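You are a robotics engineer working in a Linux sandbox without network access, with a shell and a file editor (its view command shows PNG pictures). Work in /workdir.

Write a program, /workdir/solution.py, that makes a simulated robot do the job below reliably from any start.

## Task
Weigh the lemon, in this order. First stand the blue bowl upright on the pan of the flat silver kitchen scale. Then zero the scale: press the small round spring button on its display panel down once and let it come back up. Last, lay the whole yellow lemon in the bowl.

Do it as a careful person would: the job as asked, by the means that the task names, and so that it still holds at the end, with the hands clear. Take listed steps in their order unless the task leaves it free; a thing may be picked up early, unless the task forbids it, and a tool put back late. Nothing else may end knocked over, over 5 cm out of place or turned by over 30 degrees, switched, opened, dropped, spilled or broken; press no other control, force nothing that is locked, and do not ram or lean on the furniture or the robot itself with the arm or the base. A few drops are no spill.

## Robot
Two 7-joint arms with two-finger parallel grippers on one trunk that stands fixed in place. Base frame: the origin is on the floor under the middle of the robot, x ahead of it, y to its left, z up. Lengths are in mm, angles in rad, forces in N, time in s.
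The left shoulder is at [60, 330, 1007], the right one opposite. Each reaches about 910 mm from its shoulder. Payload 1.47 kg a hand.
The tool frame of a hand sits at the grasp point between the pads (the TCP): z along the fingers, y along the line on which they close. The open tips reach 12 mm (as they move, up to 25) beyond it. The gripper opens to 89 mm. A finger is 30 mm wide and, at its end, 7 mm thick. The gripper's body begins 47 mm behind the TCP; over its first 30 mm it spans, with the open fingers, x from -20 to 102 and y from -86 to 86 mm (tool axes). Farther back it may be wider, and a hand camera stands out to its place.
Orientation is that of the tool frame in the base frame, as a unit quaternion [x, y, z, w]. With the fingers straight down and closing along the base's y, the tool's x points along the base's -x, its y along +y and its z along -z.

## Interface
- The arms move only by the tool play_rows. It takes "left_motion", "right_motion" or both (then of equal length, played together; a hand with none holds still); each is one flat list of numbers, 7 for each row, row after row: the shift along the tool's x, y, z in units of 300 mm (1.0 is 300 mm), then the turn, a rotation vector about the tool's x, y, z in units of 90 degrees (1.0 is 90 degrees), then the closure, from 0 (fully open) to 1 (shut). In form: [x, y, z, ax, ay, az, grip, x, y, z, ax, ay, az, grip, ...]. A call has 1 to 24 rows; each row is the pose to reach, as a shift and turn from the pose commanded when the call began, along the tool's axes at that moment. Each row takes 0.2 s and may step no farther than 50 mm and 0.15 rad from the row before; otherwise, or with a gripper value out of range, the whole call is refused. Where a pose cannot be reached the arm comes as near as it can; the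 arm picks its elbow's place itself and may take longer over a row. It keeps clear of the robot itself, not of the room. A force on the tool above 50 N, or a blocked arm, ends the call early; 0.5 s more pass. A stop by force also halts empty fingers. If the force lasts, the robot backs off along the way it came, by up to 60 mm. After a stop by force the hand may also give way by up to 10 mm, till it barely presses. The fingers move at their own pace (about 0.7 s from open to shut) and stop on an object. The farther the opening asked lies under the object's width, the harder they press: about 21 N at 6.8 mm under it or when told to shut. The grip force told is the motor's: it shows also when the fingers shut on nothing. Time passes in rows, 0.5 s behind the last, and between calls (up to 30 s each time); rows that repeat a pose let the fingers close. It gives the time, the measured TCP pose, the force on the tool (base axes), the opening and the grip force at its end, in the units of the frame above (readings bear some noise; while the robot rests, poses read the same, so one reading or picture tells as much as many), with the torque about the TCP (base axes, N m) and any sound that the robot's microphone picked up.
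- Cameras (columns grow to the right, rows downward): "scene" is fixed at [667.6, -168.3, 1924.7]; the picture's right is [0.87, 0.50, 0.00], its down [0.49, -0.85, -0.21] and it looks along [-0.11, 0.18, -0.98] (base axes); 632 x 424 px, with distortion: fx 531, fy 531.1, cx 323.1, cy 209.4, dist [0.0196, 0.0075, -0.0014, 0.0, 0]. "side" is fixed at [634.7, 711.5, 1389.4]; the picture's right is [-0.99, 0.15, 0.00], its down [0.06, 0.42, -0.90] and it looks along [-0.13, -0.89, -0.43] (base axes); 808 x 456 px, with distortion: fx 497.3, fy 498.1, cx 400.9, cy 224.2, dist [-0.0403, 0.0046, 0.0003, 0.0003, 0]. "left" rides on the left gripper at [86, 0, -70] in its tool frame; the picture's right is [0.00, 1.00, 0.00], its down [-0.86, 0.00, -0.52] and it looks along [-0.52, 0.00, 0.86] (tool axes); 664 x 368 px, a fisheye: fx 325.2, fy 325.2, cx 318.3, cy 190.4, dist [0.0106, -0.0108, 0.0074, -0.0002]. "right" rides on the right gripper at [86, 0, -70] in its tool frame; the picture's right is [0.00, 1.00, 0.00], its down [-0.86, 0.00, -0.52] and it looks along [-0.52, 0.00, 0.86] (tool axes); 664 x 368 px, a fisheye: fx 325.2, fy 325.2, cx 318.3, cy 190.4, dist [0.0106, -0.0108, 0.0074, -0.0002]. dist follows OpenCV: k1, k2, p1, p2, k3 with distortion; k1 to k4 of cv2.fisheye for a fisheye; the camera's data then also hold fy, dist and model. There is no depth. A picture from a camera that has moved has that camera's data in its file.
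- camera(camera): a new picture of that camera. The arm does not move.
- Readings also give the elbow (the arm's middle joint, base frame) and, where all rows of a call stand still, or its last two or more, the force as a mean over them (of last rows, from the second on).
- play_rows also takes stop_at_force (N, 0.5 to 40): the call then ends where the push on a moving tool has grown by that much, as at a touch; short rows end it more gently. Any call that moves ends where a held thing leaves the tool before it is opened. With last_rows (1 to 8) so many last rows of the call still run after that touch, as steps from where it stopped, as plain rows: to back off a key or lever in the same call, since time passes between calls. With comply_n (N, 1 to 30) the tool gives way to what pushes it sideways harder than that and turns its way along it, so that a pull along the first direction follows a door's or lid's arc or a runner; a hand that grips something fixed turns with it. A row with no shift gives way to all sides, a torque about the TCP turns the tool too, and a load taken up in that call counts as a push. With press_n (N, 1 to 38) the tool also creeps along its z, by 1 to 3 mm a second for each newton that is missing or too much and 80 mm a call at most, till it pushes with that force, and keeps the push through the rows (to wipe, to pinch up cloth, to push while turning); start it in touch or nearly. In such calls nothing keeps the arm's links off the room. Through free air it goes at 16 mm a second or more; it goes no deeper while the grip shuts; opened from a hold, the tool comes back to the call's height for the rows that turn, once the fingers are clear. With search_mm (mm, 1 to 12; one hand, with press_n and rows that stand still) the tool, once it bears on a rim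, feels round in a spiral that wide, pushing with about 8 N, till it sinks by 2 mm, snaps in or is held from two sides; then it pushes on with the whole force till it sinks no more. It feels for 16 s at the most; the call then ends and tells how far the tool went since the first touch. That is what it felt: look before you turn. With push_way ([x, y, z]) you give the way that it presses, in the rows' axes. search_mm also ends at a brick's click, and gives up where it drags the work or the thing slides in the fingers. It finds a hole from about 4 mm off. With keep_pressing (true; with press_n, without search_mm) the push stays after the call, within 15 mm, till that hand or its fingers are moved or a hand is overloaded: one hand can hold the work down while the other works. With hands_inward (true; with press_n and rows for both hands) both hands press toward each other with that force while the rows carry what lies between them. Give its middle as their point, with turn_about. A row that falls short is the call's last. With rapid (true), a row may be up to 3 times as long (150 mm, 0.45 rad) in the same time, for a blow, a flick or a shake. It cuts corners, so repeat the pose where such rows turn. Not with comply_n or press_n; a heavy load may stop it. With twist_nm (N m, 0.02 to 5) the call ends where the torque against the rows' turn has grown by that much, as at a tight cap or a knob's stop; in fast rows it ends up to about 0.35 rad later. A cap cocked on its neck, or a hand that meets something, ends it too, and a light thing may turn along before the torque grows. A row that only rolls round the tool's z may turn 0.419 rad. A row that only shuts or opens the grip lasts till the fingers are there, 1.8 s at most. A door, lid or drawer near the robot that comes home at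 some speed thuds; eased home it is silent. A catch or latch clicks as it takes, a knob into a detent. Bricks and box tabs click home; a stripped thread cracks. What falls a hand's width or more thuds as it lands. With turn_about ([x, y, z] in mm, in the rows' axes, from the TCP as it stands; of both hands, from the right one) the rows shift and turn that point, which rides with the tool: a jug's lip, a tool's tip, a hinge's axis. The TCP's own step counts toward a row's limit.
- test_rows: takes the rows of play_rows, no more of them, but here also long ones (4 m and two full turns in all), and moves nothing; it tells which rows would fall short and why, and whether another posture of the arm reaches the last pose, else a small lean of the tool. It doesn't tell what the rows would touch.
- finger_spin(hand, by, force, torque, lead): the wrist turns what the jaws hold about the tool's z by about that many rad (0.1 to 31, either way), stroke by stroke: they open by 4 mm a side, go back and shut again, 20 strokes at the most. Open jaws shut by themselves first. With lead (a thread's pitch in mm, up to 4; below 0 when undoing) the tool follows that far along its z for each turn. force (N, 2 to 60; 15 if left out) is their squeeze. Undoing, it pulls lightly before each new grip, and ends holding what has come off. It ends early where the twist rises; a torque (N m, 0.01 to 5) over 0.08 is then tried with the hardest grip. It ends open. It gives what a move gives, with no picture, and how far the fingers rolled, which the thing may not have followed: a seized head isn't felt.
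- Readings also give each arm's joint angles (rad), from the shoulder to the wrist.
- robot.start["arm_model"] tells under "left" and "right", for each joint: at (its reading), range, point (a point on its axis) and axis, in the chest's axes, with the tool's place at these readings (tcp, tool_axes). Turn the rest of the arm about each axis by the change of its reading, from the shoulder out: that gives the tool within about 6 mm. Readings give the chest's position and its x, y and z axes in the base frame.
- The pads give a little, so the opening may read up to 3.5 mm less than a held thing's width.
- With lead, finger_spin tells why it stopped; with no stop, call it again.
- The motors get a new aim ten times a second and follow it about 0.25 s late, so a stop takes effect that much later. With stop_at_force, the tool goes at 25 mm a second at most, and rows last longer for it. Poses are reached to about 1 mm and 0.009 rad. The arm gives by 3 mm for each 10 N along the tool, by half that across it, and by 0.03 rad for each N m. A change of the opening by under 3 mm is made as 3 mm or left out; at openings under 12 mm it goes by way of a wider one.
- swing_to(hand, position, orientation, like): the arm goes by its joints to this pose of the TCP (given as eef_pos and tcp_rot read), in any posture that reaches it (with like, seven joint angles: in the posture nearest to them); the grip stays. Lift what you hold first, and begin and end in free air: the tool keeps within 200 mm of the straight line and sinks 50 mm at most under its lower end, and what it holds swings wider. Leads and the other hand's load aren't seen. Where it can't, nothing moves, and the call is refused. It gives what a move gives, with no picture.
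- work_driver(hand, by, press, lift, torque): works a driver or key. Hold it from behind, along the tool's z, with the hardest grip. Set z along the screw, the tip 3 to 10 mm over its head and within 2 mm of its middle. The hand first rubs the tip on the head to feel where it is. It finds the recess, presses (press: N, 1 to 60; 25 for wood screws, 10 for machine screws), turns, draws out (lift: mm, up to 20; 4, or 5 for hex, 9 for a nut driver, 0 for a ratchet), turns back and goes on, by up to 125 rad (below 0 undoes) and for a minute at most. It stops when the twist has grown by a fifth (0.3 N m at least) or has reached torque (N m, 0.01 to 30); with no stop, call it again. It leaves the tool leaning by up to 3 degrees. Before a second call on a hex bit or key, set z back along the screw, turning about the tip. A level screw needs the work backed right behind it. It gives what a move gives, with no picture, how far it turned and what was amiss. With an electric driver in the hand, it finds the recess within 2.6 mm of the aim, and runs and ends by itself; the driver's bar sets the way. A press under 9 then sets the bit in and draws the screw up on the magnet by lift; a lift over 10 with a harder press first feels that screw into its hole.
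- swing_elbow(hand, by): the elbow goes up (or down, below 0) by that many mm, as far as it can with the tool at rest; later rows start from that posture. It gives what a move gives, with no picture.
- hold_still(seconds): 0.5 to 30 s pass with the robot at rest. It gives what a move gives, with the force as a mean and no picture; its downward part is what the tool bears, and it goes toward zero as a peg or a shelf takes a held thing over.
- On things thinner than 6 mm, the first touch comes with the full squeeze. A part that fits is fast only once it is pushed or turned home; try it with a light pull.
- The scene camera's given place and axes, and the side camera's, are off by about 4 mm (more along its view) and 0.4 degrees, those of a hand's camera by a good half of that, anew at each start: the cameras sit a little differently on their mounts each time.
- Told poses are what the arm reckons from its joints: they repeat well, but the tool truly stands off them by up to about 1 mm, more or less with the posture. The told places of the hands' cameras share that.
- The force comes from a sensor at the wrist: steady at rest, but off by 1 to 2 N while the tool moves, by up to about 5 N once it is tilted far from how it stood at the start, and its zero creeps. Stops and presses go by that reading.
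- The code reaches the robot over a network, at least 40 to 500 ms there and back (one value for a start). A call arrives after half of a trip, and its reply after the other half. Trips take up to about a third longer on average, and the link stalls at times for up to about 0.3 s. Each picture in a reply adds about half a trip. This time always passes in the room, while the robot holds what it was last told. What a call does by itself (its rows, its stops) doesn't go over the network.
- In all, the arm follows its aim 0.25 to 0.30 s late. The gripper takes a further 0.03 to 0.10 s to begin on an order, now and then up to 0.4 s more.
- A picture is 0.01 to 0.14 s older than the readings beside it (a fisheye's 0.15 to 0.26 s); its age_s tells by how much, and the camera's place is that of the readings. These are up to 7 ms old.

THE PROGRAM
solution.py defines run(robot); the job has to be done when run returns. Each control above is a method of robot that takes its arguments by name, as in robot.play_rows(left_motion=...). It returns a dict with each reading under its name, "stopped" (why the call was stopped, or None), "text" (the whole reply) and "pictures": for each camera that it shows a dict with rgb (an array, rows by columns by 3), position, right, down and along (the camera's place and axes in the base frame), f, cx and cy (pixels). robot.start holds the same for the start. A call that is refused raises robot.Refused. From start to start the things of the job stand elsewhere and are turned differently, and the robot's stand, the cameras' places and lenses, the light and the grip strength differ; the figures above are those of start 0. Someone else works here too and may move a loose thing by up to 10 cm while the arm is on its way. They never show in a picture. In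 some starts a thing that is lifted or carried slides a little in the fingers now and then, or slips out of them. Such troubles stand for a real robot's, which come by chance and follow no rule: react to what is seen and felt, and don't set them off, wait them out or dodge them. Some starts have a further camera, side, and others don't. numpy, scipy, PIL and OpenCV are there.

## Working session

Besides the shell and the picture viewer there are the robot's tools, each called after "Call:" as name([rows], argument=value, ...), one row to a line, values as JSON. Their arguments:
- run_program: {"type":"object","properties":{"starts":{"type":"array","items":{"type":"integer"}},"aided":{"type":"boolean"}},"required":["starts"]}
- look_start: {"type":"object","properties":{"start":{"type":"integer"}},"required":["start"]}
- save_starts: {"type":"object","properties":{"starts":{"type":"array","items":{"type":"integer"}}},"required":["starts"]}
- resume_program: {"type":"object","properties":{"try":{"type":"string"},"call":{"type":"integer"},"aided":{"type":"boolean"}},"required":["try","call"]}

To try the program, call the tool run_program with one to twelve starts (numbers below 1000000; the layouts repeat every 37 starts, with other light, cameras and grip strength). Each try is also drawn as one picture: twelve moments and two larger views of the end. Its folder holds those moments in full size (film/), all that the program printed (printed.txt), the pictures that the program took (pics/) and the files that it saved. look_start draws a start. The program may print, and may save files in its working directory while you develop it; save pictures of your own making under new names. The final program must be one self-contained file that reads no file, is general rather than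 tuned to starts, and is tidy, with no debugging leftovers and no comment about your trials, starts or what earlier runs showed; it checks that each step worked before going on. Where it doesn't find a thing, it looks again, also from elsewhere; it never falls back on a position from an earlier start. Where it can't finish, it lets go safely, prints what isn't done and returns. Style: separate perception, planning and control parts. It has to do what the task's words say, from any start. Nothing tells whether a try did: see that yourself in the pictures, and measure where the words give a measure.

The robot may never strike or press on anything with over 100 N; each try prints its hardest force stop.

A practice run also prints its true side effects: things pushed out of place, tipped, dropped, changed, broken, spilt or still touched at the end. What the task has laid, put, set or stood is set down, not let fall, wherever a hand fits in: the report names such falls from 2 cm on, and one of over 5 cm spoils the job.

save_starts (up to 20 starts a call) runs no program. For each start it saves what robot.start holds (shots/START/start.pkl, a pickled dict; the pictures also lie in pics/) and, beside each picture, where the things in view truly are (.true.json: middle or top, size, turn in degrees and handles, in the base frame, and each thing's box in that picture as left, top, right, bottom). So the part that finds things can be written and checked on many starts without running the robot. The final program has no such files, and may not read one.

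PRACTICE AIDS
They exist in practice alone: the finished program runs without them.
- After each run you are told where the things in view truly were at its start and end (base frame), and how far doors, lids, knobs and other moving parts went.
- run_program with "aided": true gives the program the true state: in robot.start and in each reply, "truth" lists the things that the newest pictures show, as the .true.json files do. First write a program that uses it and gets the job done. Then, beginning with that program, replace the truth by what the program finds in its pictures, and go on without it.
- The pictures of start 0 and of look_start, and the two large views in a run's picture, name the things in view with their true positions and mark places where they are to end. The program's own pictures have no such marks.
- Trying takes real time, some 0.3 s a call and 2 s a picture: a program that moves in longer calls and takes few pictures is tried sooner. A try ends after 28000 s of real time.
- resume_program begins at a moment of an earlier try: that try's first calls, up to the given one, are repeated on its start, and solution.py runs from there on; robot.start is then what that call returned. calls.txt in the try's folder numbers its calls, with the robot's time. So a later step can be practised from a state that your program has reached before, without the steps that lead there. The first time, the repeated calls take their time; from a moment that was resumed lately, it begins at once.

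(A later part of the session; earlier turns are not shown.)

```bash
cd /workdir && sed -n 520,1010p solution.py
```

```text
    if not inked.size or not 0.05 < ink.mean() < 0.5 or abs(inked.min() + inked.max()) > 9:
        return None
    return bool(np.ptp(inked) > 36)


# ---- the lemon ------------------------------------------------------------------------

def lemon_sightings(view):
    """For each whole, oval, yellow patch: its ray, its half width as an angle, and its long direction."""
    red, green, blue = np.moveaxis(cv2.GaussianBlur(view.rgb, (0, 0), 0.7), -1, 0)
    yellow = (blue < 0.48 * green) & (green > 0.45 * red) & (green < 1.1 * red) & (red > 45)
    yellow = cv2.morphologyEx(yellow.astype(np.uint8), cv2.MORPH_OPEN, np.ones((3, 3), np.uint8))
    limit = np.array(yellow.shape[::-1]) - 1
    sightings = []
    for contour in cv2.findContours(yellow, cv2.RETR_EXTERNAL, cv2.CHAIN_APPROX_NONE)[0]:
        hull = cv2.convexHull(contour)
        area = cv2.contourArea(hull)
        if area < 150 or cv2.contourArea(contour) < 0.85 * area or hull.min() == 0 or (hull == limit).any():
            continue
        rays = view.rays(hull)
        middle = unit(rays.mean(0))
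        first = unit(np.cross(middle, view.axes[1]))
        plane = np.array([first, np.cross(middle, first)])
        moments = cv2.moments((1000 * (rays @ plane.T) / (rays @ middle)[:, None]).astype(np.float32))
        spread = np.array([[moments["mu20"], moments["mu11"]], [moments["mu11"], moments["mu02"]]])
        sizes, ways = np.linalg.eigh(spread / moments["m00"])
        if sizes[1] < 1.45 ** 2 * sizes[0]:
            ray = unit(middle + np.array([moments["m10"], moments["m01"]]) @ plane / moments["m00"] / 1000)
            sightings.append((ray, np.arctan(2 * np.sqrt(sizes[0]) / 1000), ways[:, 1] @ plane))
    return sightings


def find_lemon(view, support_height):
    """The lemon, or None; support_height tells on what level a thing at a given place would rest."""
    found = []
    for ray, half_width, long_way in lemon_sightings(view):
        centre = view.position + ray * LEMON_RADIUS / np.sin(half_width)
        for _ in range(3):
            centre = view.along_to(ray, support_height(centre) + LEMON_RADIUS)
        misfit = abs(np.linalg.norm(centre - view.position) * np.sin(half_width) / LEMON_RADIUS - 1)
        if misfit < 0.2:
            found.append((misfit, Lemon(centre, azimuth(long_way))))
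    return min(found, key=lambda pair: pair[0])[1] if found else None


# ---- the worktop ----------------------------------------------------------------------

def measure_worktop(views):
    """The worktop's height, from where the cameras' rays to the lemon meet; None if they don't."""
    rays = [[(view.position, ray, width) for ray, width, _ in lemon_sightings(view)] for view in views]
    heights = []
    for first, second in itertools.combinations(rays, 2):
        for (start_a, ray_a, width_a), (start_b, ray_b, width_b) in itertools.product(first, second):
            ranges = np.linalg.lstsq(np.c_[ray_a, -ray_b], start_b - start_a, rcond=None)[0]
            meet_a, meet_b = start_a + ray_a * ranges[0], start_b + ray_b * ranges[1]
            sizes = ranges * np.sin([width_a, width_b]) / LEMON_RADIUS
            if abs(ray_a @ ray_b) < 0.9 and np.linalg.norm(meet_a - meet_b) < 25 and np.all(np.abs(sizes - 1) < 0.15):
                heights.append((meet_a[2] + meet_b[2]) / 2 - LEMON_RADIUS)
    return float(np.median(heights)) if heights else None


def disc(radius, cell):
    steps = np.arange(-int(radius / cell), int(radius / cell) + 1) * cell
    return (np.hypot(*np.meshgrid(steps, steps)) <= radius + 0.3 * cell).astype(np.uint8)


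class World:
    """What is known of the worktop and the things on it."""

    LOW_THING, TALL_THING = 70.0, 200.0     # heights allowed for things that are seen only from above

    def __init__(self, worktop):
        self.worktop = worktop
        self.bowl = self.lemon = self.scale = None
        self.grid = Grid((500, 0), 900, 4.0)
        self.cells = self.grid.points(worktop)
        self.clutter = np.zeros(self.cells.shape[:2], np.float32)
        self.off_top = np.zeros(self.cells.shape[:2], bool)

    def grown(self, values, radius):
        return cv2.dilate(values.astype(np.float32), disc(radius, self.grid.cell))

    def in_bowl(self, point):
        return self.bowl is not None and level_distance(point, self.bowl.rim) < BOWL_RADIUS - 15

    def support_height(self, point):
        """The level on which a thing at that place rests."""
        if self.in_bowl(point):
            return self.bowl.foot[2] + BOWL_FLOOR
        if self.scale is not None and self.scale.covers(point):
            return self.scale.pan[2]
        return self.worktop

    def standing(self, bowl, view):
        """A resting bowl at the height of what it stands on, which is surer than the height that a picture gives."""
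        ray = unit((fit_rim(view, Bowl(bowl.rim, UP), upright=True)[0]).rim - view.position)
        on_scale, on_top = (view.along_to(ray, z + BOWL_HEIGHT) for z in (self.scale.pan[2], self.worktop))
        if bowl.tilt < 0.26 and self.scale.covers(on_scale, -10):
            return Bowl(on_scale, UP)
        if bowl.tilt < 0.26 and not self.scale.covers(on_top, 52):
            return Bowl(on_top, UP)
        away = self.scale.way_off(bowl.rim)
        if bowl.axis @ away < -0.05:        # a picture allows two mirrored tilts, but it can only lean off the scale
            bowl = fit_rim(view, Bowl(bowl.rim, unit(UP + 0.35 * away)))[0]
        if bowl.tilt < 0.15:
            return bowl
        afloat = bowl.surface()[:, 2].min() - self.worktop
        return Bowl(view.along_to(unit(bowl.rim - view.position), bowl.rim[2] - afloat), bowl.axis)

    def bowl_offset(self):
        """How far the bowl is from the middle of the pan; inf if it doesn't stand upright on the scale."""
        if self.bowl.tilt > 0.1 or abs(self.bowl.foot[2] - self.scale.pan[2]) > 8:
            return np.inf
        return level_distance(self.bowl.foot, self.scale.pan)

    def outlines(self):
        """Points that span each of the job's things."""
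        spans = []
        if self.bowl is not None:
            spans.append(self.bowl.surface())
        if self.lemon is not None:
            spans.append(self.lemon.centre + np.vstack([circle(12) * LEMON_HALF_LENGTH + UP * z for z in (-30, 20)]))
        if self.scale is not None:
            outline = box_outline(SCALE_MIDDLE, SCALE_HALF)[0]
            spans.append(np.vstack([self.scale.place(outline), self.scale.place(outline, -SCALE_HEIGHT)]))
        return spans

    def map_from(self, view):
        """From a picture of the whole scene: where the worktop ends, and what else stands on it."""
        colours, seen = view.from_above(self.grid, self.worktop)
        known = np.zeros(seen.shape, np.uint8)
        for span in self.outlines():
            shadow = np.array([view.along_to(ray, self.worktop) for ray in unit(span - view.position)])
            index = np.rint((shadow[:, :2] - self.grid.origin) / self.grid.cell).astype(np.int32)
            cv2.fillConvexPoly(known, cv2.convexHull(index[:, ::-1].copy()), 1)
        around = (self.grown(known, 90) > self.grown(known, 40)) & seen
        known = self.grown(known, 20) > 0
        if not around.any():
            return
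        smooth = cv2.GaussianBlur(colours, (0, 0), 1.5)
        differs = smooth - np.median(smooth[around], 0)
        edges = np.linalg.norm(cv2.GaussianBlur(colours, (0, 0), 0.75) - smooth, axis=-1) > 0.035
        dark = brightness(differs) < -0.9
        foreign = (edges | dark | (differs[..., 0] - differs[..., 1] > 0.06)) & seen & ~known
        labels, count = ndimage.label(ndimage.binary_closing(foreign, disc(8, self.grid.cell)) | foreign)
        floor = 1 + np.bincount(labels.ravel(), minlength=2)[1:].argmax()
        off_top = ndimage.binary_fill_holes(labels == floor)
        inland = ndimage.distance_transform_edt(~off_top) * self.grid.cell > 140
        self.off_top = ndimage.distance_transform_edt(~inland) * self.grid.cell > 140     # glare on the floor filled in
        self.clutter = np.where(seen | known, 0, self.LOW_THING).astype(np.float32)
        for label in range(1, count + 1):
            blob = (labels == label) & ~off_top
            cells = np.argwhere(blob & (edges | dark))[:, ::-1].astype(np.int32)
            if len(cells) < 10 or min(cv2.minAreaRect(cells)[1]) * self.grid.cell < 24:
                continue
            if (blob & dark).sum() * self.grid.cell ** 2 > 1500:
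                self.clutter[ndimage.binary_fill_holes(blob)] = self.TALL_THING
            elif np.ptp(cells, axis=0).max() * self.grid.cell < 200:
                cv2.fillConvexPoly(self.clutter, cv2.convexHull(cells), self.LOW_THING)

    def heights(self, without=None, open_bowl=False):
        """How high things stand over the worktop, cell by cell."""
        heights = self.clutter.copy()
        if self.scale is not None:
            heights[self.scale.covers(self.cells)] = SCALE_HEIGHT
        if self.lemon is not None and self.lemon is not without:
            top = self.lemon.centre[2] + LEMON_RADIUS + 4 - self.worktop
            heights[level_distance(self.cells, self.lemon.centre) < LEMON_HALF_LENGTH] = top
        if self.bowl is not None and self.bowl is not without:
            radius = level_distance(self.cells, self.bowl.rim)
            wall = np.maximum(np.interp(radius + 4, *BOWL_PROFILE.T), BOWL_FLOOR) if open_bowl else BOWL_HEIGHT
            top = self.bowl.foot[2] + wall + BOWL_RADIUS * np.sin(self.bowl.tilt) - self.worktop
            heights = np.where(radius < BOWL_RADIUS + 4, top, heights)
        if without is not None:
            reach = BOWL_RADIUS if without is self.bowl else LEMON_HALF_LENGTH
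            heights[(level_distance(self.cells, without.foot) < reach + 16) & (heights == self.clutter)] = 0
        return heights


# ======================================================================================
# Planning
# ======================================================================================

FULL_OPENING = 89.0
BOWL_OPENING = 44.0                         # of the fingers as they pass over the bowl's wall
NARROW_OPENING = 72.0                       # of the fingers round a lemon that lies in the bowl
PINCH_DEPTH = 9.0                           # of the TCP under the bowl's rim
LOOK_BACK = 110.0                           # how far before a grasp the hand stops to look
CARRY_GAP = 20.0                            # under a carried thing
TIP_HALF = np.array([15.0, 7.0])            # of the shut fingertips, along the tool's x and y
CAMERA_PLACE = np.array([86.0, 0.0, -70.0])
CAMERA_LEAN = np.radians(31)


def tip_reach(opening):
    """How far the fingertips stand beyond the TCP."""
    return 12 + 12 * np.sqrt(max(0.0, 1 - (opening / FULL_OPENING) ** 2))


def hand_points(opening):
    """Points on the outside of fingers, gripper and camera, in the tool frame."""
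    tip, half = tip_reach(opening), opening / 2
    finger = [(half, tip), (half + 7, tip), (half + 8, tip - 17), (half + 14, tip - 22),
              (half + 20, tip - 45), (half + 42, -55), (half / 2, -47), (0, -47)]
    points = [(x, side * y, z) for y, z in finger for side in (-1, 1) for x in (-15, 0, 15)]
    points += [(x, y, z) for x in (70, 102) for y in (-20, 20) for z in (-47, -90)]
    return np.vstack([points, circle(8) * 50 - UP * 90, circle(8) * 68 - UP * 130])


def tool_axes(along, closing):
    """The tool's axes for fingers that point one way and close along another."""
    z = unit(along)
    y = unit(closing - z * (closing @ z))
    return np.c_[np.cross(y, z), y, z]


def downward(yaw, pitch=0.0, roll=0.0):
    """Fingers down with the tool's x at that azimuth, then leant toward its x and its y."""
    return tool_axes(-UP, -heading(yaw + np.pi / 2)) @ turn((0, 1, 0), pitch) @ turn((1, 0, 0), -roll)


class Kinematics:
    """One arm's joints, with the elbow kept upright."""

    FREE_JOINTS = [0, 1, 3, 4, 5, 6]

    def __init__(self, model, chest):
        self.at = np.array(model["at"])
        self.limits = np.array(model["range"]).T
        self.pivots = chest.place(model["point"])
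        self.hinges = unit(np.array(model["axis"]) @ chest.axes.T)
        self.tool = Pose(chest.place(model["tcp"]), chest.axes @ np.array(model["tool_axes"]).T)
        self.shoulder = self.pivots[1]
        self.full_reach = np.linalg.norm(np.diff(self.pivots[[1, 3, 5]], axis=0), axis=1).sum()

    def forward(self, joints):
        """For rows of joint angles: the tool's places and axes, and the joints' pivots and hinges."""
        axes, shift = np.tile(np.eye(3), (len(joints), 1, 1)), np.zeros((len(joints), 3))
        pivots, hinges = [], []
        for pivot, hinge, change in zip(self.pivots, self.hinges, (joints - self.at).T):
            pivots.append(axes @ pivot + shift)
            hinges.append(axes @ hinge)
            axes = axes @ Rotation.from_rotvec(change[:, None] * hinge).as_matrix()
            shift = pivots[-1] - axes @ pivot
        return axes @ self.tool.position + shift, axes @ self.tool.axes, np.stack(pivots, 1), np.stack(hinges, 1)

    def solve(self, poses):
        """Joint angles for each pose, and how strained the arm is there (inf if out of reach)."""
        goal, goal_axes = np.array([pose.position for pose in poses]), np.array([pose.axes for pose in poses])
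        joints = np.tile([0, 0.3, 0, 1.4, 0, 1.2, 0], (len(poses), 1))
        joints[:, 0] = azimuth(goal - self.shoulder) * np.sign(self.hinges[0, 2])
        _, axes, _, hinges = self.forward(joints)
        wanted_x = np.einsum("nij,ni->nj", axes, goal_axes[:, :, 0])
        joints[:, 6] = azimuth(wanted_x) * np.sign(np.sum(hinges[:, 6] * axes[:, :, 2], 1))
        for _ in range(22):
            place, axes, pivots, hinges = self.forward(joints)
            error = np.c_[(goal - place) / 200, np.cross(axes, goal_axes, axis=1).sum(2) / 2]
            jacobian = np.concatenate([np.cross(hinges, place[:, None] - pivots) / 200, hinges], 2)[:, self.FREE_JOINTS]
            step = np.linalg.solve(jacobian @ jacobian.transpose(0, 2, 1) + 1e-3 * np.eye(6),
                                   jacobian @ error[..., None])[..., 0]
            joints[:, self.FREE_JOINTS] += step / np.maximum(1, np.abs(step).max(1, keepdims=True) / 0.35)
            joints[:, 3] = np.maximum(joints[:, 3], 0.5)
        joints[:, 6] = wrap(joints[:, 6])
        spare = self.full_reach - np.linalg.norm(pivots[:, 5] - self.shoulder, axis=1)
        reached = ((np.abs(error).max(1) < 0.004) & (spare > 7) & (joints[:, 5] > 0.15)
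                   & np.all((joints > self.limits[0] + 0.2) & (joints < self.limits[1] - 0.2), 1))
        strain = (1.5 * np.clip(1 - spare / 50, 0, 1) ** 2 + 0.04 * joints[:, 6] ** 2
                  + 3 * np.maximum(0, joints[:, 3] - 2.3) + 3 * np.maximum(0, 0.5 - joints[:, 5]))
        return joints, np.where(reached, strain, np.inf)


class Room:
    """Rates how near points come to the things on the worktop."""

    PENALTIES = ((0, 6.0), (4, 1.5), (8, 0.7), (14, 0.3), (24, 0.15))

    def __init__(self, world, **which):
        self.world = world
        heights = world.heights(**which)
        self.levels = []
        for margin, penalty in self.PENALTIES:
            grown = world.grown(heights, margin)
            self.levels.append((world.worktop + np.where(grown > 0, grown + margin / 2, 0), penalty))

    def crowding(self, poses, points):
        """For each pose, the cost of the points that ride with it; inf where they reach the worktop."""
        placed = np.array([pose.place(points) for pose in poses])
        spare = placed[..., 2].min(1) - self.world.worktop
        cost = np.where(spare > 4, 0.15 * np.maximum(0, 10 - spare), np.inf)
        for level, penalty in self.levels:
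            touching = (placed[..., 2] < self.world.grid.read(level, placed)).sum(1)
            cost += penalty * ((touching > 0) + 0.02 * touching)
        return cost


@dataclass
class Transfer:
    """How one hand takes a thing and where it lets go of it."""
    hand: str
    grasp: Pose
    release: Pose
    goal: np.ndarray                        # of the thing's foot
    cost: float
    path: list = None                       # from over the grasp to over the release


def bowl_grasps(bowl):
    """Pinches of the bowl's wall all round its rim, each with a cost."""
    for outward in circle(18) @ bowl.frame.axes.T:
        down_wall = -outward * np.sin(BOWL_WALL_SLOPE) - bowl.axis * np.cos(BOWL_WALL_SLOPE)
        place = bowl.rim + outward * BOWL_RADIUS + down_wall * PINCH_DEPTH
        for side, lean in itertools.product((1, -1), np.radians([0, 14, -14, 28, -28])):
            yield Pose(place, tool_axes(down_wall, outward * side) @ turn((0, 1, 0), lean)), 4 * lean ** 2


def lemon_grasps(lemon, short):
    """Grasps from above that stop so far short of its middle, best of all upright and across its long axis."""
    for yaw, pitch, roll in itertools.product(np.radians(np.arange(0, 360, 15)),
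                                              np.radians([0, 12, -12, 24, -24, 34, 44]),
                                              np.radians([0, 9, -9, 17, -17])):
        pose = Pose(lemon.centre, downward(lemon.long_way + yaw, pitch, roll)).backed(short)
        yield pose, 2.5 * np.sin(yaw) ** 2 + 1.5 * pitch ** 2 + 6 * roll ** 2


def carried_to(grasp, thing, goal, yaw):
    """The hand's pose once the thing stands upright at the goal, turned by yaw."""
    rotation = turn(UP, yaw) @ thing.frame.axes.T
    return Pose(goal + rotation @ (grasp.position - thing.foot), rotation @ grasp.axes)


class Planner:
    def __init__(self, start, world):
        chest = Pose(np.array(start["chest position"]), np.array(start["chest axes"]).T)
        self.arms = {hand: Kinematics(start["arm_model"][hand], chest) for hand in HANDS}
        self.world = world
        self.failed_grasps = []

    def nearer_hand(self, point):
        return min(HANDS, key=lambda hand: level_distance(self.arms[hand].shoulder, point))

    def outward(self, hand, point):
        return azimuth(point - self.arms[hand].shoulder)

    def rate(self, hand, poses, room, opening, rise):
        """Joints and costs of working poses, counting the way in along the fingers and the way up."""
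        arm, points = self.arms[hand], hand_points(opening)
        joints, strain = arm.solve(poses)
        for others in ([pose.shifted(UP * rise) for pose in poses], [pose.backed(LOOK_BACK) for pose in poses]):
            strain = np.maximum(strain, arm.solve(others)[1])
        return joints, strain + room.crowding(poses, np.vstack([points, points - UP * 25, points - UP * 50]))

    # ---- free moves -------------------------------------------------------------------

    def rest_pose(self, hand, joints):
        """Beside the trunk and out of the cameras' way, with the wrist rolled about as it is."""
        arm = self.arms[hand]
        place = at_height(arm.shoulder + (210, 0.3 * arm.shoulder[1], 0), self.world.worktop + 340)
        poses = [Pose(place, downward(yaw)) for yaw in np.radians(np.arange(0, 360, 20))]
        solved, strain = arm.solve(poses)
        return poses[np.argmin(np.abs(solved[:, 6] - joints[6]) + np.where(np.isinf(strain), 9, 0))]

    def look_pose(self, hand, point, height):
        """A pose whose camera looks at the point, from as nearly above it as the arm likes; or None."""
        yaw, offsets = self.outward(hand, point), np.arange(-80, 241, 20)
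        poses = []
        for offset in offsets:
            axes = downward(yaw, CAMERA_LEAN + np.arctan2(offset, height))
            poses.append(Pose(point + UP * height - heading(yaw) * offset - axes @ CAMERA_PLACE, axes))
        cost = self.arms[hand].solve(poses)[1] + np.abs(offsets) / 60
        return poses[cost.argmin()] if np.isfinite(cost.min()) else None

    def above(self, hand, pose):
        """A pose high over this one, from which the arm can swing freely."""
        high = pose.shifted(UP * max(0.0, self.world.worktop + 235 - pose.position[2]))
        poses = [high.shifted(-heading(self.outward(hand, pose.position)) * back) for back in range(0, 160, 20)]
        strain = self.arms[hand].solve(poses)[1]
        return poses[np.argmin(np.minimum(strain, 9) + 0.1 * np.arange(len(poses)))]

    # ---- taking a thing somewhere -----------------------------------------------------

    def opening_for(self, thing):
        """How wide the fingers stand as they go round the thing."""
        if thing is self.world.bowl:
            return BOWL_OPENING
        return NARROW_OPENING if self.world.in_bowl(thing.centre) else FULL_OPENING

    def grasps(self, thing):
        """The grasps of a thing and their costs, which rise for those like one that has failed."""
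        if thing is self.world.bowl:
            grasps, costs = zip(*bowl_grasps(thing))
        else:
            grasps, costs = zip(*lemon_grasps(thing, 9.0 if self.world.in_bowl(thing.centre) else 4.0))
        failures = [sum(grasp.resembles(failed, 30, 0.6) for failed in self.failed_grasps) for grasp in grasps]
        return grasps, np.array(costs) + failures

    def transfer(self, thing, goal, present=None):
        """The best way to take the thing to the goal with one hand, or None.

        present, a transfer that is already under way, keeps its grasp unless another is clearly better.
        """
        room = Room(self.world, without=thing, open_bowl=True)
        grasps, costs = self.grasps(thing)
        options = []
        for hand in HANDS:
            cost = self.rate(hand, grasps, room, self.opening_for(thing), CARRY_GAP + 10)[1] + costs
            if present is not None and present.hand == hand:
                cost -= [0.4 * grasp.resembles(present.grasp, np.inf, 0.1) for grasp in grasps]
            best = [i for i in np.argsort(cost)[:60 if thing is self.world.bowl else 24] if np.isfinite(cost[i])]
            if best:
                options += self.deliveries(hand, [grasps[i] for i in best], cost[best], thing, goal, room)
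        return self.first_with_path(options, thing)

    def delivery(self, hand, pose, thing, goal):
        """The best way to the goal for a thing that the hand holds in this pose, or None."""
        room = Room(self.world, without=thing, open_bowl=True)
        return self.first_with_path(self.deliveries(hand, [pose], [0.0], thing, goal, room), thing)

    def deliveries(self, hand, grasps, costs, thing, goal, room):
        """All transfers that begin with one of these grasps and end in reach."""
        is_bowl = thing is self.world.bowl
        into_bowl = not is_bowl and self.world.in_bowl(goal)
        joints = self.arms[hand].solve(grasps)[0]
        ways = [(i, release, extra) for i, grasp in enumerate(grasps)
                for release, extra in self.releases(hand, grasp, thing, goal, into_bowl)]
        end_joints, end_costs = self.rate(hand, [way[1] for way in ways], room,
                                          BOWL_OPENING if is_bowl else 2 * LEMON_RADIUS + 10,
                                          CARRY_GAP + (BOWL_HEIGHT - BOWL_FLOOR if into_bowl else 5))
        found = []
        for (i, release, extra), end, end_cost in zip(ways, end_joints, end_costs):
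            roll = abs(end[6] - joints[i, 6])
            if np.isfinite(end_cost) and roll < 2.4:
                found.append(Transfer(hand, grasps[i], release, goal, costs[i] + end_cost + extra + 0.15 * roll))
        return found

    def first_with_path(self, transfers, thing):
        for transfer in sorted(transfers, key=lambda transfer: transfer.cost)[:12]:
            transfer.path = self.carry_path(transfer.hand, transfer.grasp, transfer.release, thing)
            if transfer.path is not None:
                return transfer
        return None

    def releases(self, hand, grasp, thing, goal, into_bowl):
        """Poses in which to let go, with costs. A lemon may lie in the bowl any way up."""
        yaws = np.radians(np.arange(0, 360, 20))
        if not into_bowl:
            return [(carried_to(grasp, thing, goal, yaw), 0.0) for yaw in yaws]
        outward, held = self.outward(hand, goal), grasp.local(thing.centre)
        leans = [(yaw, 0.0) for yaw in yaws]
        leans += itertools.product(np.radians([0, 30, -30]), np.radians([12, 22, 30, 37]))
        leans += itertools.product(np.radians([150, 210]), np.radians([-12, -22]))
        found = []
        for yaw, pitch in leans:
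            axes = downward(outward + yaw, pitch)
            found.append((Pose(goal + UP * LEMON_RADIUS - axes @ held, axes), 2 * pitch ** 2))
        return found

    def handover_place(self, thing, goal):
        """A free place on the worktop that both arms reach with ease, not far off the thing's way."""
        world = self.world
        taken = (world.heights(without=thing) > 0) | world.off_top
        room = ndimage.distance_transform_edt(~taken) * world.grid.cell
        wanted = (BOWL_RADIUS if thing is world.bowl else LEMON_HALF_LENGTH) + 55
        stretch = np.max([level_distance(world.cells, arm.shoulder) for arm in self.arms.values()], 0)
        detour = level_distance(world.cells, thing.foot) + level_distance(world.cells, goal)
        cost = np.maximum(stretch, 640) + 0.4 * detour + 6 * np.maximum(0, wanted - room)
        return world.grid.point(np.unravel_index(cost.argmin(), cost.shape), world.worktop)

    def next_transfer(self, thing, goal, present=None):
        """Straight to the goal, or first to a place from which the other hand can go on."""
        direct = self.transfer(thing, goal, present)
        if direct is not None and direct.cost < 6:
            return direct
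        place = self.handover_place(thing, goal)
        relay = self.transfer(thing, place, present) if level_distance(place, thing.foot) > 60 else None
        if direct is not None and (relay is None or direct.cost < relay.cost + 3):
            return direct
        return relay

    def carry_path(self, hand, start, release, thing):
        """Poses from over the start to over the release: low, clear of things, away from edges; or None."""
        world, centre = self.world, start.local(thing.foot)
        opening = 15 if thing is world.bowl else 2 * LEMON_RADIUS
        first, last = start.place(centre), release.place(centre)
        share = np.linspace(0, 1, 8 + int(level_distance(first, last) / 14))[:, None]
        axes = np.array([start.toward(release, part).axes for part in share[:, 0]])
        body = np.vstack([start.local(thing.surface()), hand_points(opening)]) - centre
        body = body @ axes.transpose(0, 2, 1)
        ceiling = world.worktop + np.maximum(world.grown(world.heights(without=thing), 18), 5) + CARRY_GAP
        edge = world.grown(world.off_top, 60)
        aside = unit(np.cross(UP, last - first))
        tracks = []
```

```bash
cd /workdir && sed -n 1010,1503p solution.py
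```

```text
        tracks = []
        for early, late in itertools.product(np.arange(-320, 321, 64), repeat=2):
            bend = 3 * share * (1 - share) * (early * (1 - share) + late * share)
            track = first + (last - first) * share + aside * bend
            lowest = (world.grid.read(ceiling, track[:, None] + body) - body[..., 2]).max(1)
            track[:, 2] = ndimage.maximum_filter1d(lowest, 3)
            toll = 1 + (track[:, 2] - world.worktop) / 15 + 8 * world.grid.read(edge, track)
            tracks.append((np.sum(level_distance(track[1:], track[:-1]) * toll[1:]) + 6 * track[:, 2].max(), track))
        for _, track in sorted(tracks, key=lambda pair: pair[0])[:25]:
            path = [Pose(place - turned @ centre, turned) for place, turned in zip(track, axes)]
            joints, strain = self.arms[hand].solve(path)
            if np.isfinite(strain).all() and np.abs(np.diff(joints, axis=0)).max() < 0.6:
                return path
        return None

    # ---- pressing the button ----------------------------------------------------------

    def press_pose(self, button):
        """The hand, and its pose with the lowest part of the shut fingertips on the button; or None."""
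        room, options = Room(self.world), []
        points = hand_points(0)
        points = points[points[:, 2] < 5]
        for hand in HANDS:
            outward = self.outward(hand, button)
            ways = [(yaw, 0.0, 0.0) for yaw in np.radians(np.arange(0, 360, 15))]
            for lean in np.radians([8, 16, 24]):
                ways += [(0, lean, 0), (2.7, -lean, 0), (-2.7, -lean, 0), (np.pi / 2, 0, lean), (-np.pi / 2, 0, -lean)]
            poses = []
            for yaw, pitch, roll in ways:
                axes = downward(outward + yaw, pitch, roll)
                touch = np.r_[-np.sign([pitch, roll]) * (TIP_HALF - 2), tip_reach(0)]
                poses.append(Pose(button - axes @ touch, axes))
            arm = self.arms[hand]
            cost = np.maximum(arm.solve(poses)[1], arm.solve([pose.backed(70) for pose in poses])[1])
            cost += room.crowding([pose.shifted(UP * 4) for pose in poses], points)
            cost += [3 * abs(pitch + roll) for _, pitch, roll in ways]
            away = unit(at_height(button - self.world.bowl.rim, 0))
            cost += [0.4 * (1 - pose.axes[:, 0] @ away) for pose in poses]
            options.append((cost.min(), hand, poses[cost.argmin()]))
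        cost, hand, pose = min(options, key=lambda option: option[0])
        return (hand, pose) if np.isfinite(cost) else None


# ======================================================================================
# Control
# ======================================================================================

class Hands:
    """Moves the arms and keeps their newest readings."""

    ROW_TURN = 0.11                         # the most that a row turns
    CRUISE_ROWS = 20                        # of one call, leaving rows for starting and stopping gently
    GRIP_STIFFNESS = 2.2                    # N for each mm that the fingers are asked into a firm fruit

    def __init__(self, robot, planner):
        self.robot, self.planner = robot, planner
        self.reading = robot.start
        self.closure = {hand: 0.0 for hand in HANDS}
        self.resting = set()

    def pose(self, hand):
        return Pose(np.array(self.reading[f"{hand}_eef_pos"]),
                    Rotation.from_quat(self.reading[f"{hand}_tcp_rot"]).as_matrix())

    def opening(self, hand):
        return self.reading[f"{hand}_opening"]

    def grip_force(self, hand):
        return self.reading[f"{hand}_grasp_force"]

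    def heard(self, sound):
        return any(line.startswith("heard") and sound in line for line in self.reading["text"].splitlines())

    def upward_force(self, hand):
        """Measured at rest."""
        self.reading = self.robot.hold_still(seconds=0.5)
        return self.reading[f"{hand}_contact_force"][2]

    def picture(self, camera):
        self.reading = self.robot.hold_still(seconds=0.5)
        return View(self.robot.camera(camera=camera)["pictures"][camera])

    def play(self, hand, poses, **options):
        """One call with a row for each pose; True if it ran to its end."""
        start = self.pose(hand)
        rows = [np.r_[start.local(pose.position) / 300, start.turn_to(pose) / (np.pi / 2), self.closure[hand]]
                for pose in poses]
        self.resting.discard(hand)
        self.reading = self.robot.play_rows(**{f"{hand}_motion": np.ravel(rows).tolist()}, **options)
        return not self.reading["stopped"]

    def follow(self, hand, path, pace=40.0, **options):
        """Go through the poses at so many mm a row, starting and stopping gently; True on arrival."""
        path = [self.pose(hand), *path]
        rows = [max(np.linalg.norm(b.position - a.position) / pace, np.linalg.norm(a.turn_to(b)) / self.ROW_TURN, 1e-6)
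                for a, b in zip(path, path[1:])]
        marks = np.r_[0, np.cumsum(rows)]
        stages = np.linspace(0, marks[-1], int(marks[-1] / self.CRUISE_ROWS) + 2)
        for begin, end in zip(stages, stages[1:]):
            count = int(np.ceil(end - begin)) + 2
            speeds = np.minimum(np.minimum(np.arange(1, count + 1), np.arange(count, 0, -1)), 3)
            places = np.interp(begin + (end - begin) * np.cumsum(speeds) / speeds.sum(), marks, np.arange(len(path)))
            legs = np.minimum(places.astype(int), len(path) - 2)
            if not self.play(hand, [path[i].toward(path[i + 1], at - i) for i, at in zip(legs, places)], **options):
                return False
        return np.linalg.norm(self.pose(hand).position - path[-1].position) < 8

    def set_opening(self, hand, opening):
        """Open or shut the fingers where the hand stands."""
        self.closure[hand] = float(np.clip(1 - opening / FULL_OPENING, 0, 1))
        self.play(hand, [self.pose(hand)] * 3)

    def squeeze(self, hand, force, narrowest):
        """Close on a soft thing in steps, until the fingers press with about that force or are that narrow."""
        asked = (1 - self.closure[hand]) * FULL_OPENING
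        while self.grip_force(hand) < 0.75 * force and asked > narrowest:
            asked -= max(3.0, (force - self.grip_force(hand)) / self.GRIP_STIFFNESS)
            self.set_opening(hand, asked)

    def swing(self, hand, pose):
        """Through free air to the pose: by the joints, or in a straight line if that is refused."""
        joints = self.planner.arms[hand].solve([pose])[0][0]
        self.resting.discard(hand)
        try:
            self.reading = self.robot.swing_to(hand=hand, position=pose.position.tolist(), like=joints.tolist(),
                                               orientation=Rotation.from_matrix(pose.axes).as_quat().tolist())
        except self.robot.Refused:
            return self.follow(hand, [pose])
        return not self.reading["stopped"]

    def rise(self, hand):
        here = self.pose(hand)
        high = self.planner.above(hand, here)
        return np.linalg.norm(high.position - here.position) < 30 or self.follow(hand, [high])

    def rest(self, *hands):
        for hand in hands:
            if hand not in self.resting:
                self.rise(hand)
                if self.swing(hand, self.planner.rest_pose(hand, self.reading[f"{hand}_joint angles"])):
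                    self.resting.add(hand)

    def travel(self, hand, pose):
        """Bring an empty hand to a pose over the things, with the other arm out of the way."""
        self.rest(*(other for other in HANDS if other != hand))
        here = self.pose(hand)
        if level_distance(here.position, pose.position) > 60 or np.linalg.norm(here.turn_to(pose)) > 0.5:
            if not (self.rise(hand) and self.swing(hand, self.planner.above(hand, pose))):
                return False
        return self.follow(hand, [pose])

    def lower_until_borne(self, hand, lowest):
        """Lower what the hand holds until something bears it; False if nothing does down to that height."""
        hanging = self.upward_force(hand)
        for _ in range(6):
            here = self.pose(hand)
            ended = self.follow(hand, [Pose(at_height(here.position, lowest), here.axes)], 2.0, stop_at_force=2.5)
            self.play(hand, [self.pose(hand).shifted(-1.5 * UP)] * 2)
            if self.upward_force(hand) - hanging > 1.5:
                return True
            if ended:
                break
        return False

    def press_once(self, hand, limit):
        """Push down in short steps that never ease off, to a little past a click or to the limit, then lift off.

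        Gives whether a click was heard.
        """
        free, top = self.upward_force(hand), self.pose(hand)
        force, clicked = 0.0, False
        while force < limit and top.position[2] - self.pose(hand).position[2] < 20:
            self.play(hand, [self.pose(hand).shifted(-1.5 * UP)] * 3)
            force = self.reading[f"{hand}_contact_force"][2] - free
            if self.heard("click") and not clicked:
                clicked, limit = True, force + 3.0
        self.follow(hand, [top.shifted(10 * UP)], 8.0)
        return clicked

# ======================================================================================
# The job
# ======================================================================================

class Unfinished(Exception):
    """The job cannot go on."""


class Job:
    LOOK_HEIGHT = {"bowl": 230.0, "lemon": 210.0, "scale": 300.0}
    HELD_OPENING = {"bowl": (2.0, 28.0), "lemon": (40.0, 82.0)}
    LEMON_GRIP = 13.0                       # holds it well and leaves no dent
    CENTRED, ON_PAN = 17.0, 30.0            # offsets of the bowl that will do before and after zeroing
    ROUNDS = 14

    def __init__(self, robot):
        measured = measure_worktop([View(picture) for picture in robot.start["pictures"].values()])
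        differs = measured is not None and abs(measured - STANDARD_WORKTOP) > 25
        self.world = World(measured if differs else STANDARD_WORKTOP)
        self.planner = Planner(robot.start, self.world)
        self.hands = Hands(robot, self.planner)
        self.holding = None                 # the hand and the name of what it holds
        self.missed = {}                    # by name: where a close look failed to find a thing
        self.fell = {"bowl": False, "lemon": False}     # whether it last left the fingers without being set down
        self.zeroed = False
        self.presses = 0

    # ---- looking ----------------------------------------------------------------------

    def place_of(self, name):
        return getattr(self.world, name).frame.position

    def detect(self, name, view, near, reach):
        """Look for a thing in a picture and note it in the world if it is there."""
        world = self.world
        if name == "scale":
            found = find_scale(view, near, reach, world.worktop + SCALE_HEIGHT, world.scale)
        elif name == "bowl":
            rim_heights = world.worktop + BOWL_HEIGHT + np.array([0, SCALE_HEIGHT])
            found = find_bowl(view, near, reach, rim_heights, world.bowl)
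            found = found and world.standing(found, view)
        else:
            found = find_lemon(view, world.support_height)
        if found is not None:
            setattr(world, name, found)
        return found is not None

    def confirm(self, name, view):
        """Find a thing anew in a close picture of where it is thought to be."""
        place = self.place_of(name)
        if view is not None and self.detect(name, view, place, 150):
            return True
        self.missed[name] = place
        return False

    def look_down(self, hand, point, height):
        """A picture of the point from the hand's camera above it; None if the hand can't get there."""
        pose = self.planner.look_pose(hand, point, height)
        if pose is None or not self.hands.travel(hand, pose):
            return None
        if self.hands.opening(hand) < FULL_OPENING - 5:
            self.hands.set_opening(hand, FULL_OPENING)
        return self.hands.picture(hand)

    def look_at_scale(self, hand):
        return self.look_down(hand, self.world.scale.place((-40, -10)), self.LOOK_HEIGHT["scale"])

    def search(self, name, last_seen):
        """Look for a thing with the hands' cameras: where it was last, then all over the worktop."""
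        places = [heading(way) * reach for reach in (620, 820) for way in np.radians([0, 25, -25, 50, -50])]
        for place in ([] if last_seen is None else [last_seen]) + places:
            place = at_height(place, self.world.worktop)
            view = self.look_down(self.planner.nearer_hand(place), place, 360)
            if view is not None and self.detect(name, view, place, 300):
                return
        raise Unfinished(f"the {name} is nowhere to be seen")

    def survey(self):
        """Find all three things anew, with the arms out of the way."""
        world = self.world
        self.hands.rest(*HANDS)
        view = self.hands.picture("scene")
        last_seen = {name: getattr(world, name) and self.place_of(name) for name in ("scale", "bowl", "lemon")}
        world.bowl = world.lemon = None
        for name, last in last_seen.items():
            found = self.detect(name, view, np.array([650.0, 0.0, world.worktop]), 700)
            missed = self.missed.pop(name, None)
            if not found or (missed is not None and level_distance(missed, self.place_of(name)) < 20):
                self.search(name, last)
        world.map_from(view)

    def check_scale(self):
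        """See the scale and what is thought to be on it from close by, or else look at everything."""
        world = self.world
        view = self.look_at_scale(self.planner.nearer_hand(world.scale.pan))
        names = ["scale", "bowl"] + ["lemon"] * int(world.in_bowl(world.lemon.centre))
        if not all(self.confirm(name, view) for name in names):
            self.survey()

    # ---- taking a thing somewhere -----------------------------------------------------

    def goal_of(self, name):
        world = self.world
        return world.scale.pan if name == "bowl" else world.bowl.foot + UP * BOWL_FLOOR

    def plan(self, name, present=None):
        plan = self.planner.next_transfer(getattr(self.world, name), self.goal_of(name), present)
        if plan is None:
            raise Unfinished(f"no arm can take the {name} to its place")
        return plan

    def close_in(self, name, plan):
        """From the pose before the grasp to the grasp, correcting it by two more looks; True on arrival."""
        world, hands, hand = self.world, self.hands, plan.hand
        for back in (LOOK_BACK / 2, 0.0):
            before = getattr(world, name)
            if not self.detect(name, hands.picture(hand), before.foot, 150):
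                return False
            seen = getattr(world, name)
            grasp = plan.grasp.moved_with(before.frame, seen.frame)
            if np.linalg.norm(grasp.position - plan.grasp.position) > 12:
                return False
            if name == "lemon":
                seen.long_way = before.long_way
            plan.grasp = grasp
            if not (hands.follow(hand, [grasp.backed(back)], 20.0) if back else
                    hands.follow(hand, [grasp], 5.0, stop_at_force=6.0)):
                return False
        return True

    def take(self, name):
        """Grasp the thing, looking on the way; gives the plan, or None."""
        world, hands = self.world, self.hands
        plan = self.plan(name)
        onto_scale = name == "bowl" and world.scale.covers(plan.goal)
        if onto_scale and not self.confirm("scale", self.look_at_scale(plan.hand)):
            return None
        for _ in range(4):
            if not self.confirm(name, self.look_down(plan.hand, self.place_of(name), self.LOOK_HEIGHT[name])):
                return None
            plan = self.plan(name, plan)
            if not hands.travel(plan.hand, plan.grasp.backed(LOOK_BACK)):
                return None
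            opening = self.planner.opening_for(getattr(world, name))
            hands.set_opening(plan.hand, opening)
            if self.close_in(name, plan):
                self.grip(plan.hand, name)
                if self.holds(plan.hand, name):
                    self.holding = (plan.hand, name)
                    return plan
                print(f"The fingers missed the {name}; trying again.")
                hands.set_opening(plan.hand, opening)
            self.planner.failed_grasps.append(plan.grasp)
            hands.follow(plan.hand, [plan.grasp.backed(LOOK_BACK)], 20.0)
        return None

    def grip(self, hand, name):
        if name == "lemon":
            self.hands.squeeze(hand, self.LEMON_GRIP, self.HELD_OPENING[name][0])
        else:
            self.hands.set_opening(hand, 0)

    def holds(self, hand, name):
        low, high = self.HELD_OPENING[name]
        return low < self.hands.opening(hand) < high and self.hands.grip_force(hand) > 3

    def move_held(self, path, pace, **options):
        """Follow the path with the held thing and see how it then sits; True if it has arrived with the hand."""
        world, hands, (hand, name) = self.world, self.hands, self.holding
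        before = hands.pose(hand)
        arrived = hands.follow(hand, path, pace, **options)
        frame = getattr(world, name).frame.moved_with(before, hands.pose(hand))
        if name == "lemon":
            world.lemon = Lemon(frame.position, world.lemon.long_way)
            self.grip(hand, name)           # follows a lemon that has slid to where it is narrower
        else:
            world.bowl = Bowl(frame.position, frame.axes[:, 2])
            seen = find_held_bowl(hands.picture(hand), world.bowl, hands.pose(hand))
            world.bowl = seen or world.bowl
        return arrived and self.holds(hand, name)

    def carry_over(self, goal):
        """Take the held thing to over the goal."""
        hand, name = self.holding
        plan = self.planner.delivery(hand, self.hands.pose(hand), getattr(self.world, name), goal)
        return plan is not None and self.move_held(plan.path, 25.0)

    def come_down_to(self, goal):
        """Bring the held thing exactly over the goal, then down to just short of it."""
        hand, name = self.holding
        here, foot = self.hands.pose(hand), getattr(self.world, name).foot
        over = here.shifted(at_height(goal - foot, 0))
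        return self.move_held([over, here.shifted(goal - foot + UP * CARRY_GAP)], 6.0, stop_at_force=6.0)

    def carry(self, goal):
        """Lift the held thing and take it to just over its goal; False if it doesn't get there."""
        world, (hand, name) = self.world, self.holding
        if not (self.move_held([self.hands.pose(hand).shifted(UP * (CARRY_GAP + 5))], 10.0) and self.carry_over(goal)):
            return False
        if name == "bowl" and world.bowl.tilt > 0.1:
            self.carry_over(goal)
        if name == "lemon" and world.in_bowl(goal) and self.detect("bowl", self.hands.picture(hand), goal, 150):
            if world.bowl_offset() > self.ON_PAN:
                print("The bowl has been moved off the pan; putting the lemon aside.")
                aside = self.planner.handover_place(world.lemon, goal)
                if self.carry_over(aside):
                    self.come_down_to(aside)
                return False
            goal = self.goal_of(name)
        return self.come_down_to(goal)

    def set_down(self):
        """Lower what is held until it is borne, open the fingers and draw the hand back."""
        hands, (hand, name) = self.hands, self.holding
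        if self.holds(hand, name):
            drop = getattr(self.world, name).foot[2] - self.world.worktop
            hands.lower_until_borne(hand, hands.pose(hand).position[2] - drop - 10)
        self.fell[name] = not self.holds(hand, name)
        if self.fell[name]:
            print(f"The {name} slipped out of the fingers; taking it anew.")
        else:
            hands.set_opening(hand, BOWL_OPENING if name == "bowl" else hands.opening(hand) + 12)
        self.holding = None
        hands.follow(hand, [hands.pose(hand).backed(80)], 15.0)

    def bring(self, name):
        """One go at taking the thing to its goal or toward it, then a look at what came of it."""
        world = self.world
        plan, arrived = self.take(name), False
        if plan is None:
            print(f"The {name} could not be taken where it had been seen; looking again.")
        else:
            arrived = self.carry(plan.goal)
            self.set_down()
        if not (arrived and world.scale.covers(plan.goal)):
            self.survey()
        if world.scale.covers(world.bowl.foot):
            self.check_scale()

    # ---- zeroing ----------------------------------------------------------------------

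    def aim_at_button(self):
        """Bring the shut fingertips just over the button; gives the hand and its pressing pose, or None."""
        world, hands = self.world, self.hands
        for _ in range(3):
            expected = world.scale.button
            found = self.planner.press_pose(expected)
            if found is None:
                raise Unfinished("no arm reaches the scale's button")
            hand, pose = found
            if not hands.travel(hand, pose.backed(75)):
                return None
            view = hands.picture(hand)
            if not self.confirm("scale", view):
                return None
            button = locate_button(view, world.scale)
            shift = (world.scale.button if button is None else button) - expected
            if np.linalg.norm(shift) < 14:
                pose = pose.shifted(shift)
                hands.set_opening(hand, 0)
                return (hand, pose) if hands.follow(hand, [pose.backed(25), pose.shifted(UP * 7)], 12.0) else None
        return None

    def zero_scale(self):
        """Press the button once and read the display."""
        world, hands = self.world, self.hands
        aimed = self.aim_at_button()
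        if aimed is None:
            print("The button was not where it had been seen; looking again.")
            self.survey()
            return
        hand, pose = aimed
        self.presses += 1
        clicked = hands.press_once(hand, 14.0 if self.presses == 1 else 38.0)
        hands.follow(hand, [pose.backed(75)], 20.0)
        view = self.look_at_scale(hand)
        loaded = display_shows_load(view, world.scale) if self.confirm("scale", view) else None
        self.zeroed = clicked if loaded is None else not loaded
        if not self.zeroed and self.presses >= 3:
            raise Unfinished("the scale's button does not zero it")
        if not self.confirm("bowl", view):
            self.survey()

    # ---- the whole --------------------------------------------------------------------

    def steps(self):
        """The steps in their order: what each is called, whether it is seen to be done, and what does it."""
        world = self.world
        known = self.holding is None and all(thing is not None for thing in (world.scale, world.bowl, world.lemon))
        stood = known and world.bowl_offset() < (self.ON_PAN if self.zeroed else self.CENTRED)
        laid = known and world.in_bowl(world.lemon.centre)
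        return [("standing the bowl on the scale", stood and not self.fell["bowl"], lambda: self.bring("bowl")),
                ("zeroing the scale", self.zeroed, self.zero_scale),
                ("laying the lemon in the bowl", laid and not self.fell["lemon"], lambda: self.bring("lemon"))]

    def do(self):
        self.survey()
        for _ in range(self.ROUNDS):
            to_do = [action for _, done, action in self.steps() if not done]
            if not to_do:
                return
            to_do[0]()
        raise Unfinished("too many tries went wrong")


def run(robot):
    job = Job(robot)
    try:
        job.do()
        print("Done: the bowl stands on the zeroed scale with the lemon in it.")
    except (Unfinished, robot.Refused) as trouble:
        print(f"Not done: {', '.join(name for name, done, _ in job.steps() if not done)} ({trouble}).")
        if job.holding is not None:
            job.set_down()
    job.hands.rest(*HANDS)
```

```bash
cd /workdir && cat dev/final.sh; tail -c 200 dev/p_3ctl.py | cat -A | tail -5; head -c 200 dev/p_4job.py | cat -A | head -4
```

```text
#!/bin/sh
cd /workdir; cat dev/p_[0-4]*.py | grep -v '^\s*trace(' > solution.py
_force"][2] - free$
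            if self.heard("click") and not clicked:$
                clicked, limit = True, force + 3.0$
        self.follow(hand, [top.shifted(10 * UP)], 8.0)$
        return clicked$
$
# ======================================================================================$
# The job$
# ======================================================================================$
```

```bash
cd /workdir && echo >> dev/p_3ctl.py && sh dev/final.sh && grep -n -B4 "^# The job$" solution.py && grep -c "trace\|Spy\|truth\|open(" solution.py; md5sum solution.py
```

```text
1187-        return clicked
1188-
1189-
1190-# ======================================================================================
1191:# The job
0
aa08a1834daa33d3ca4884d2330319bb  solution.py
```

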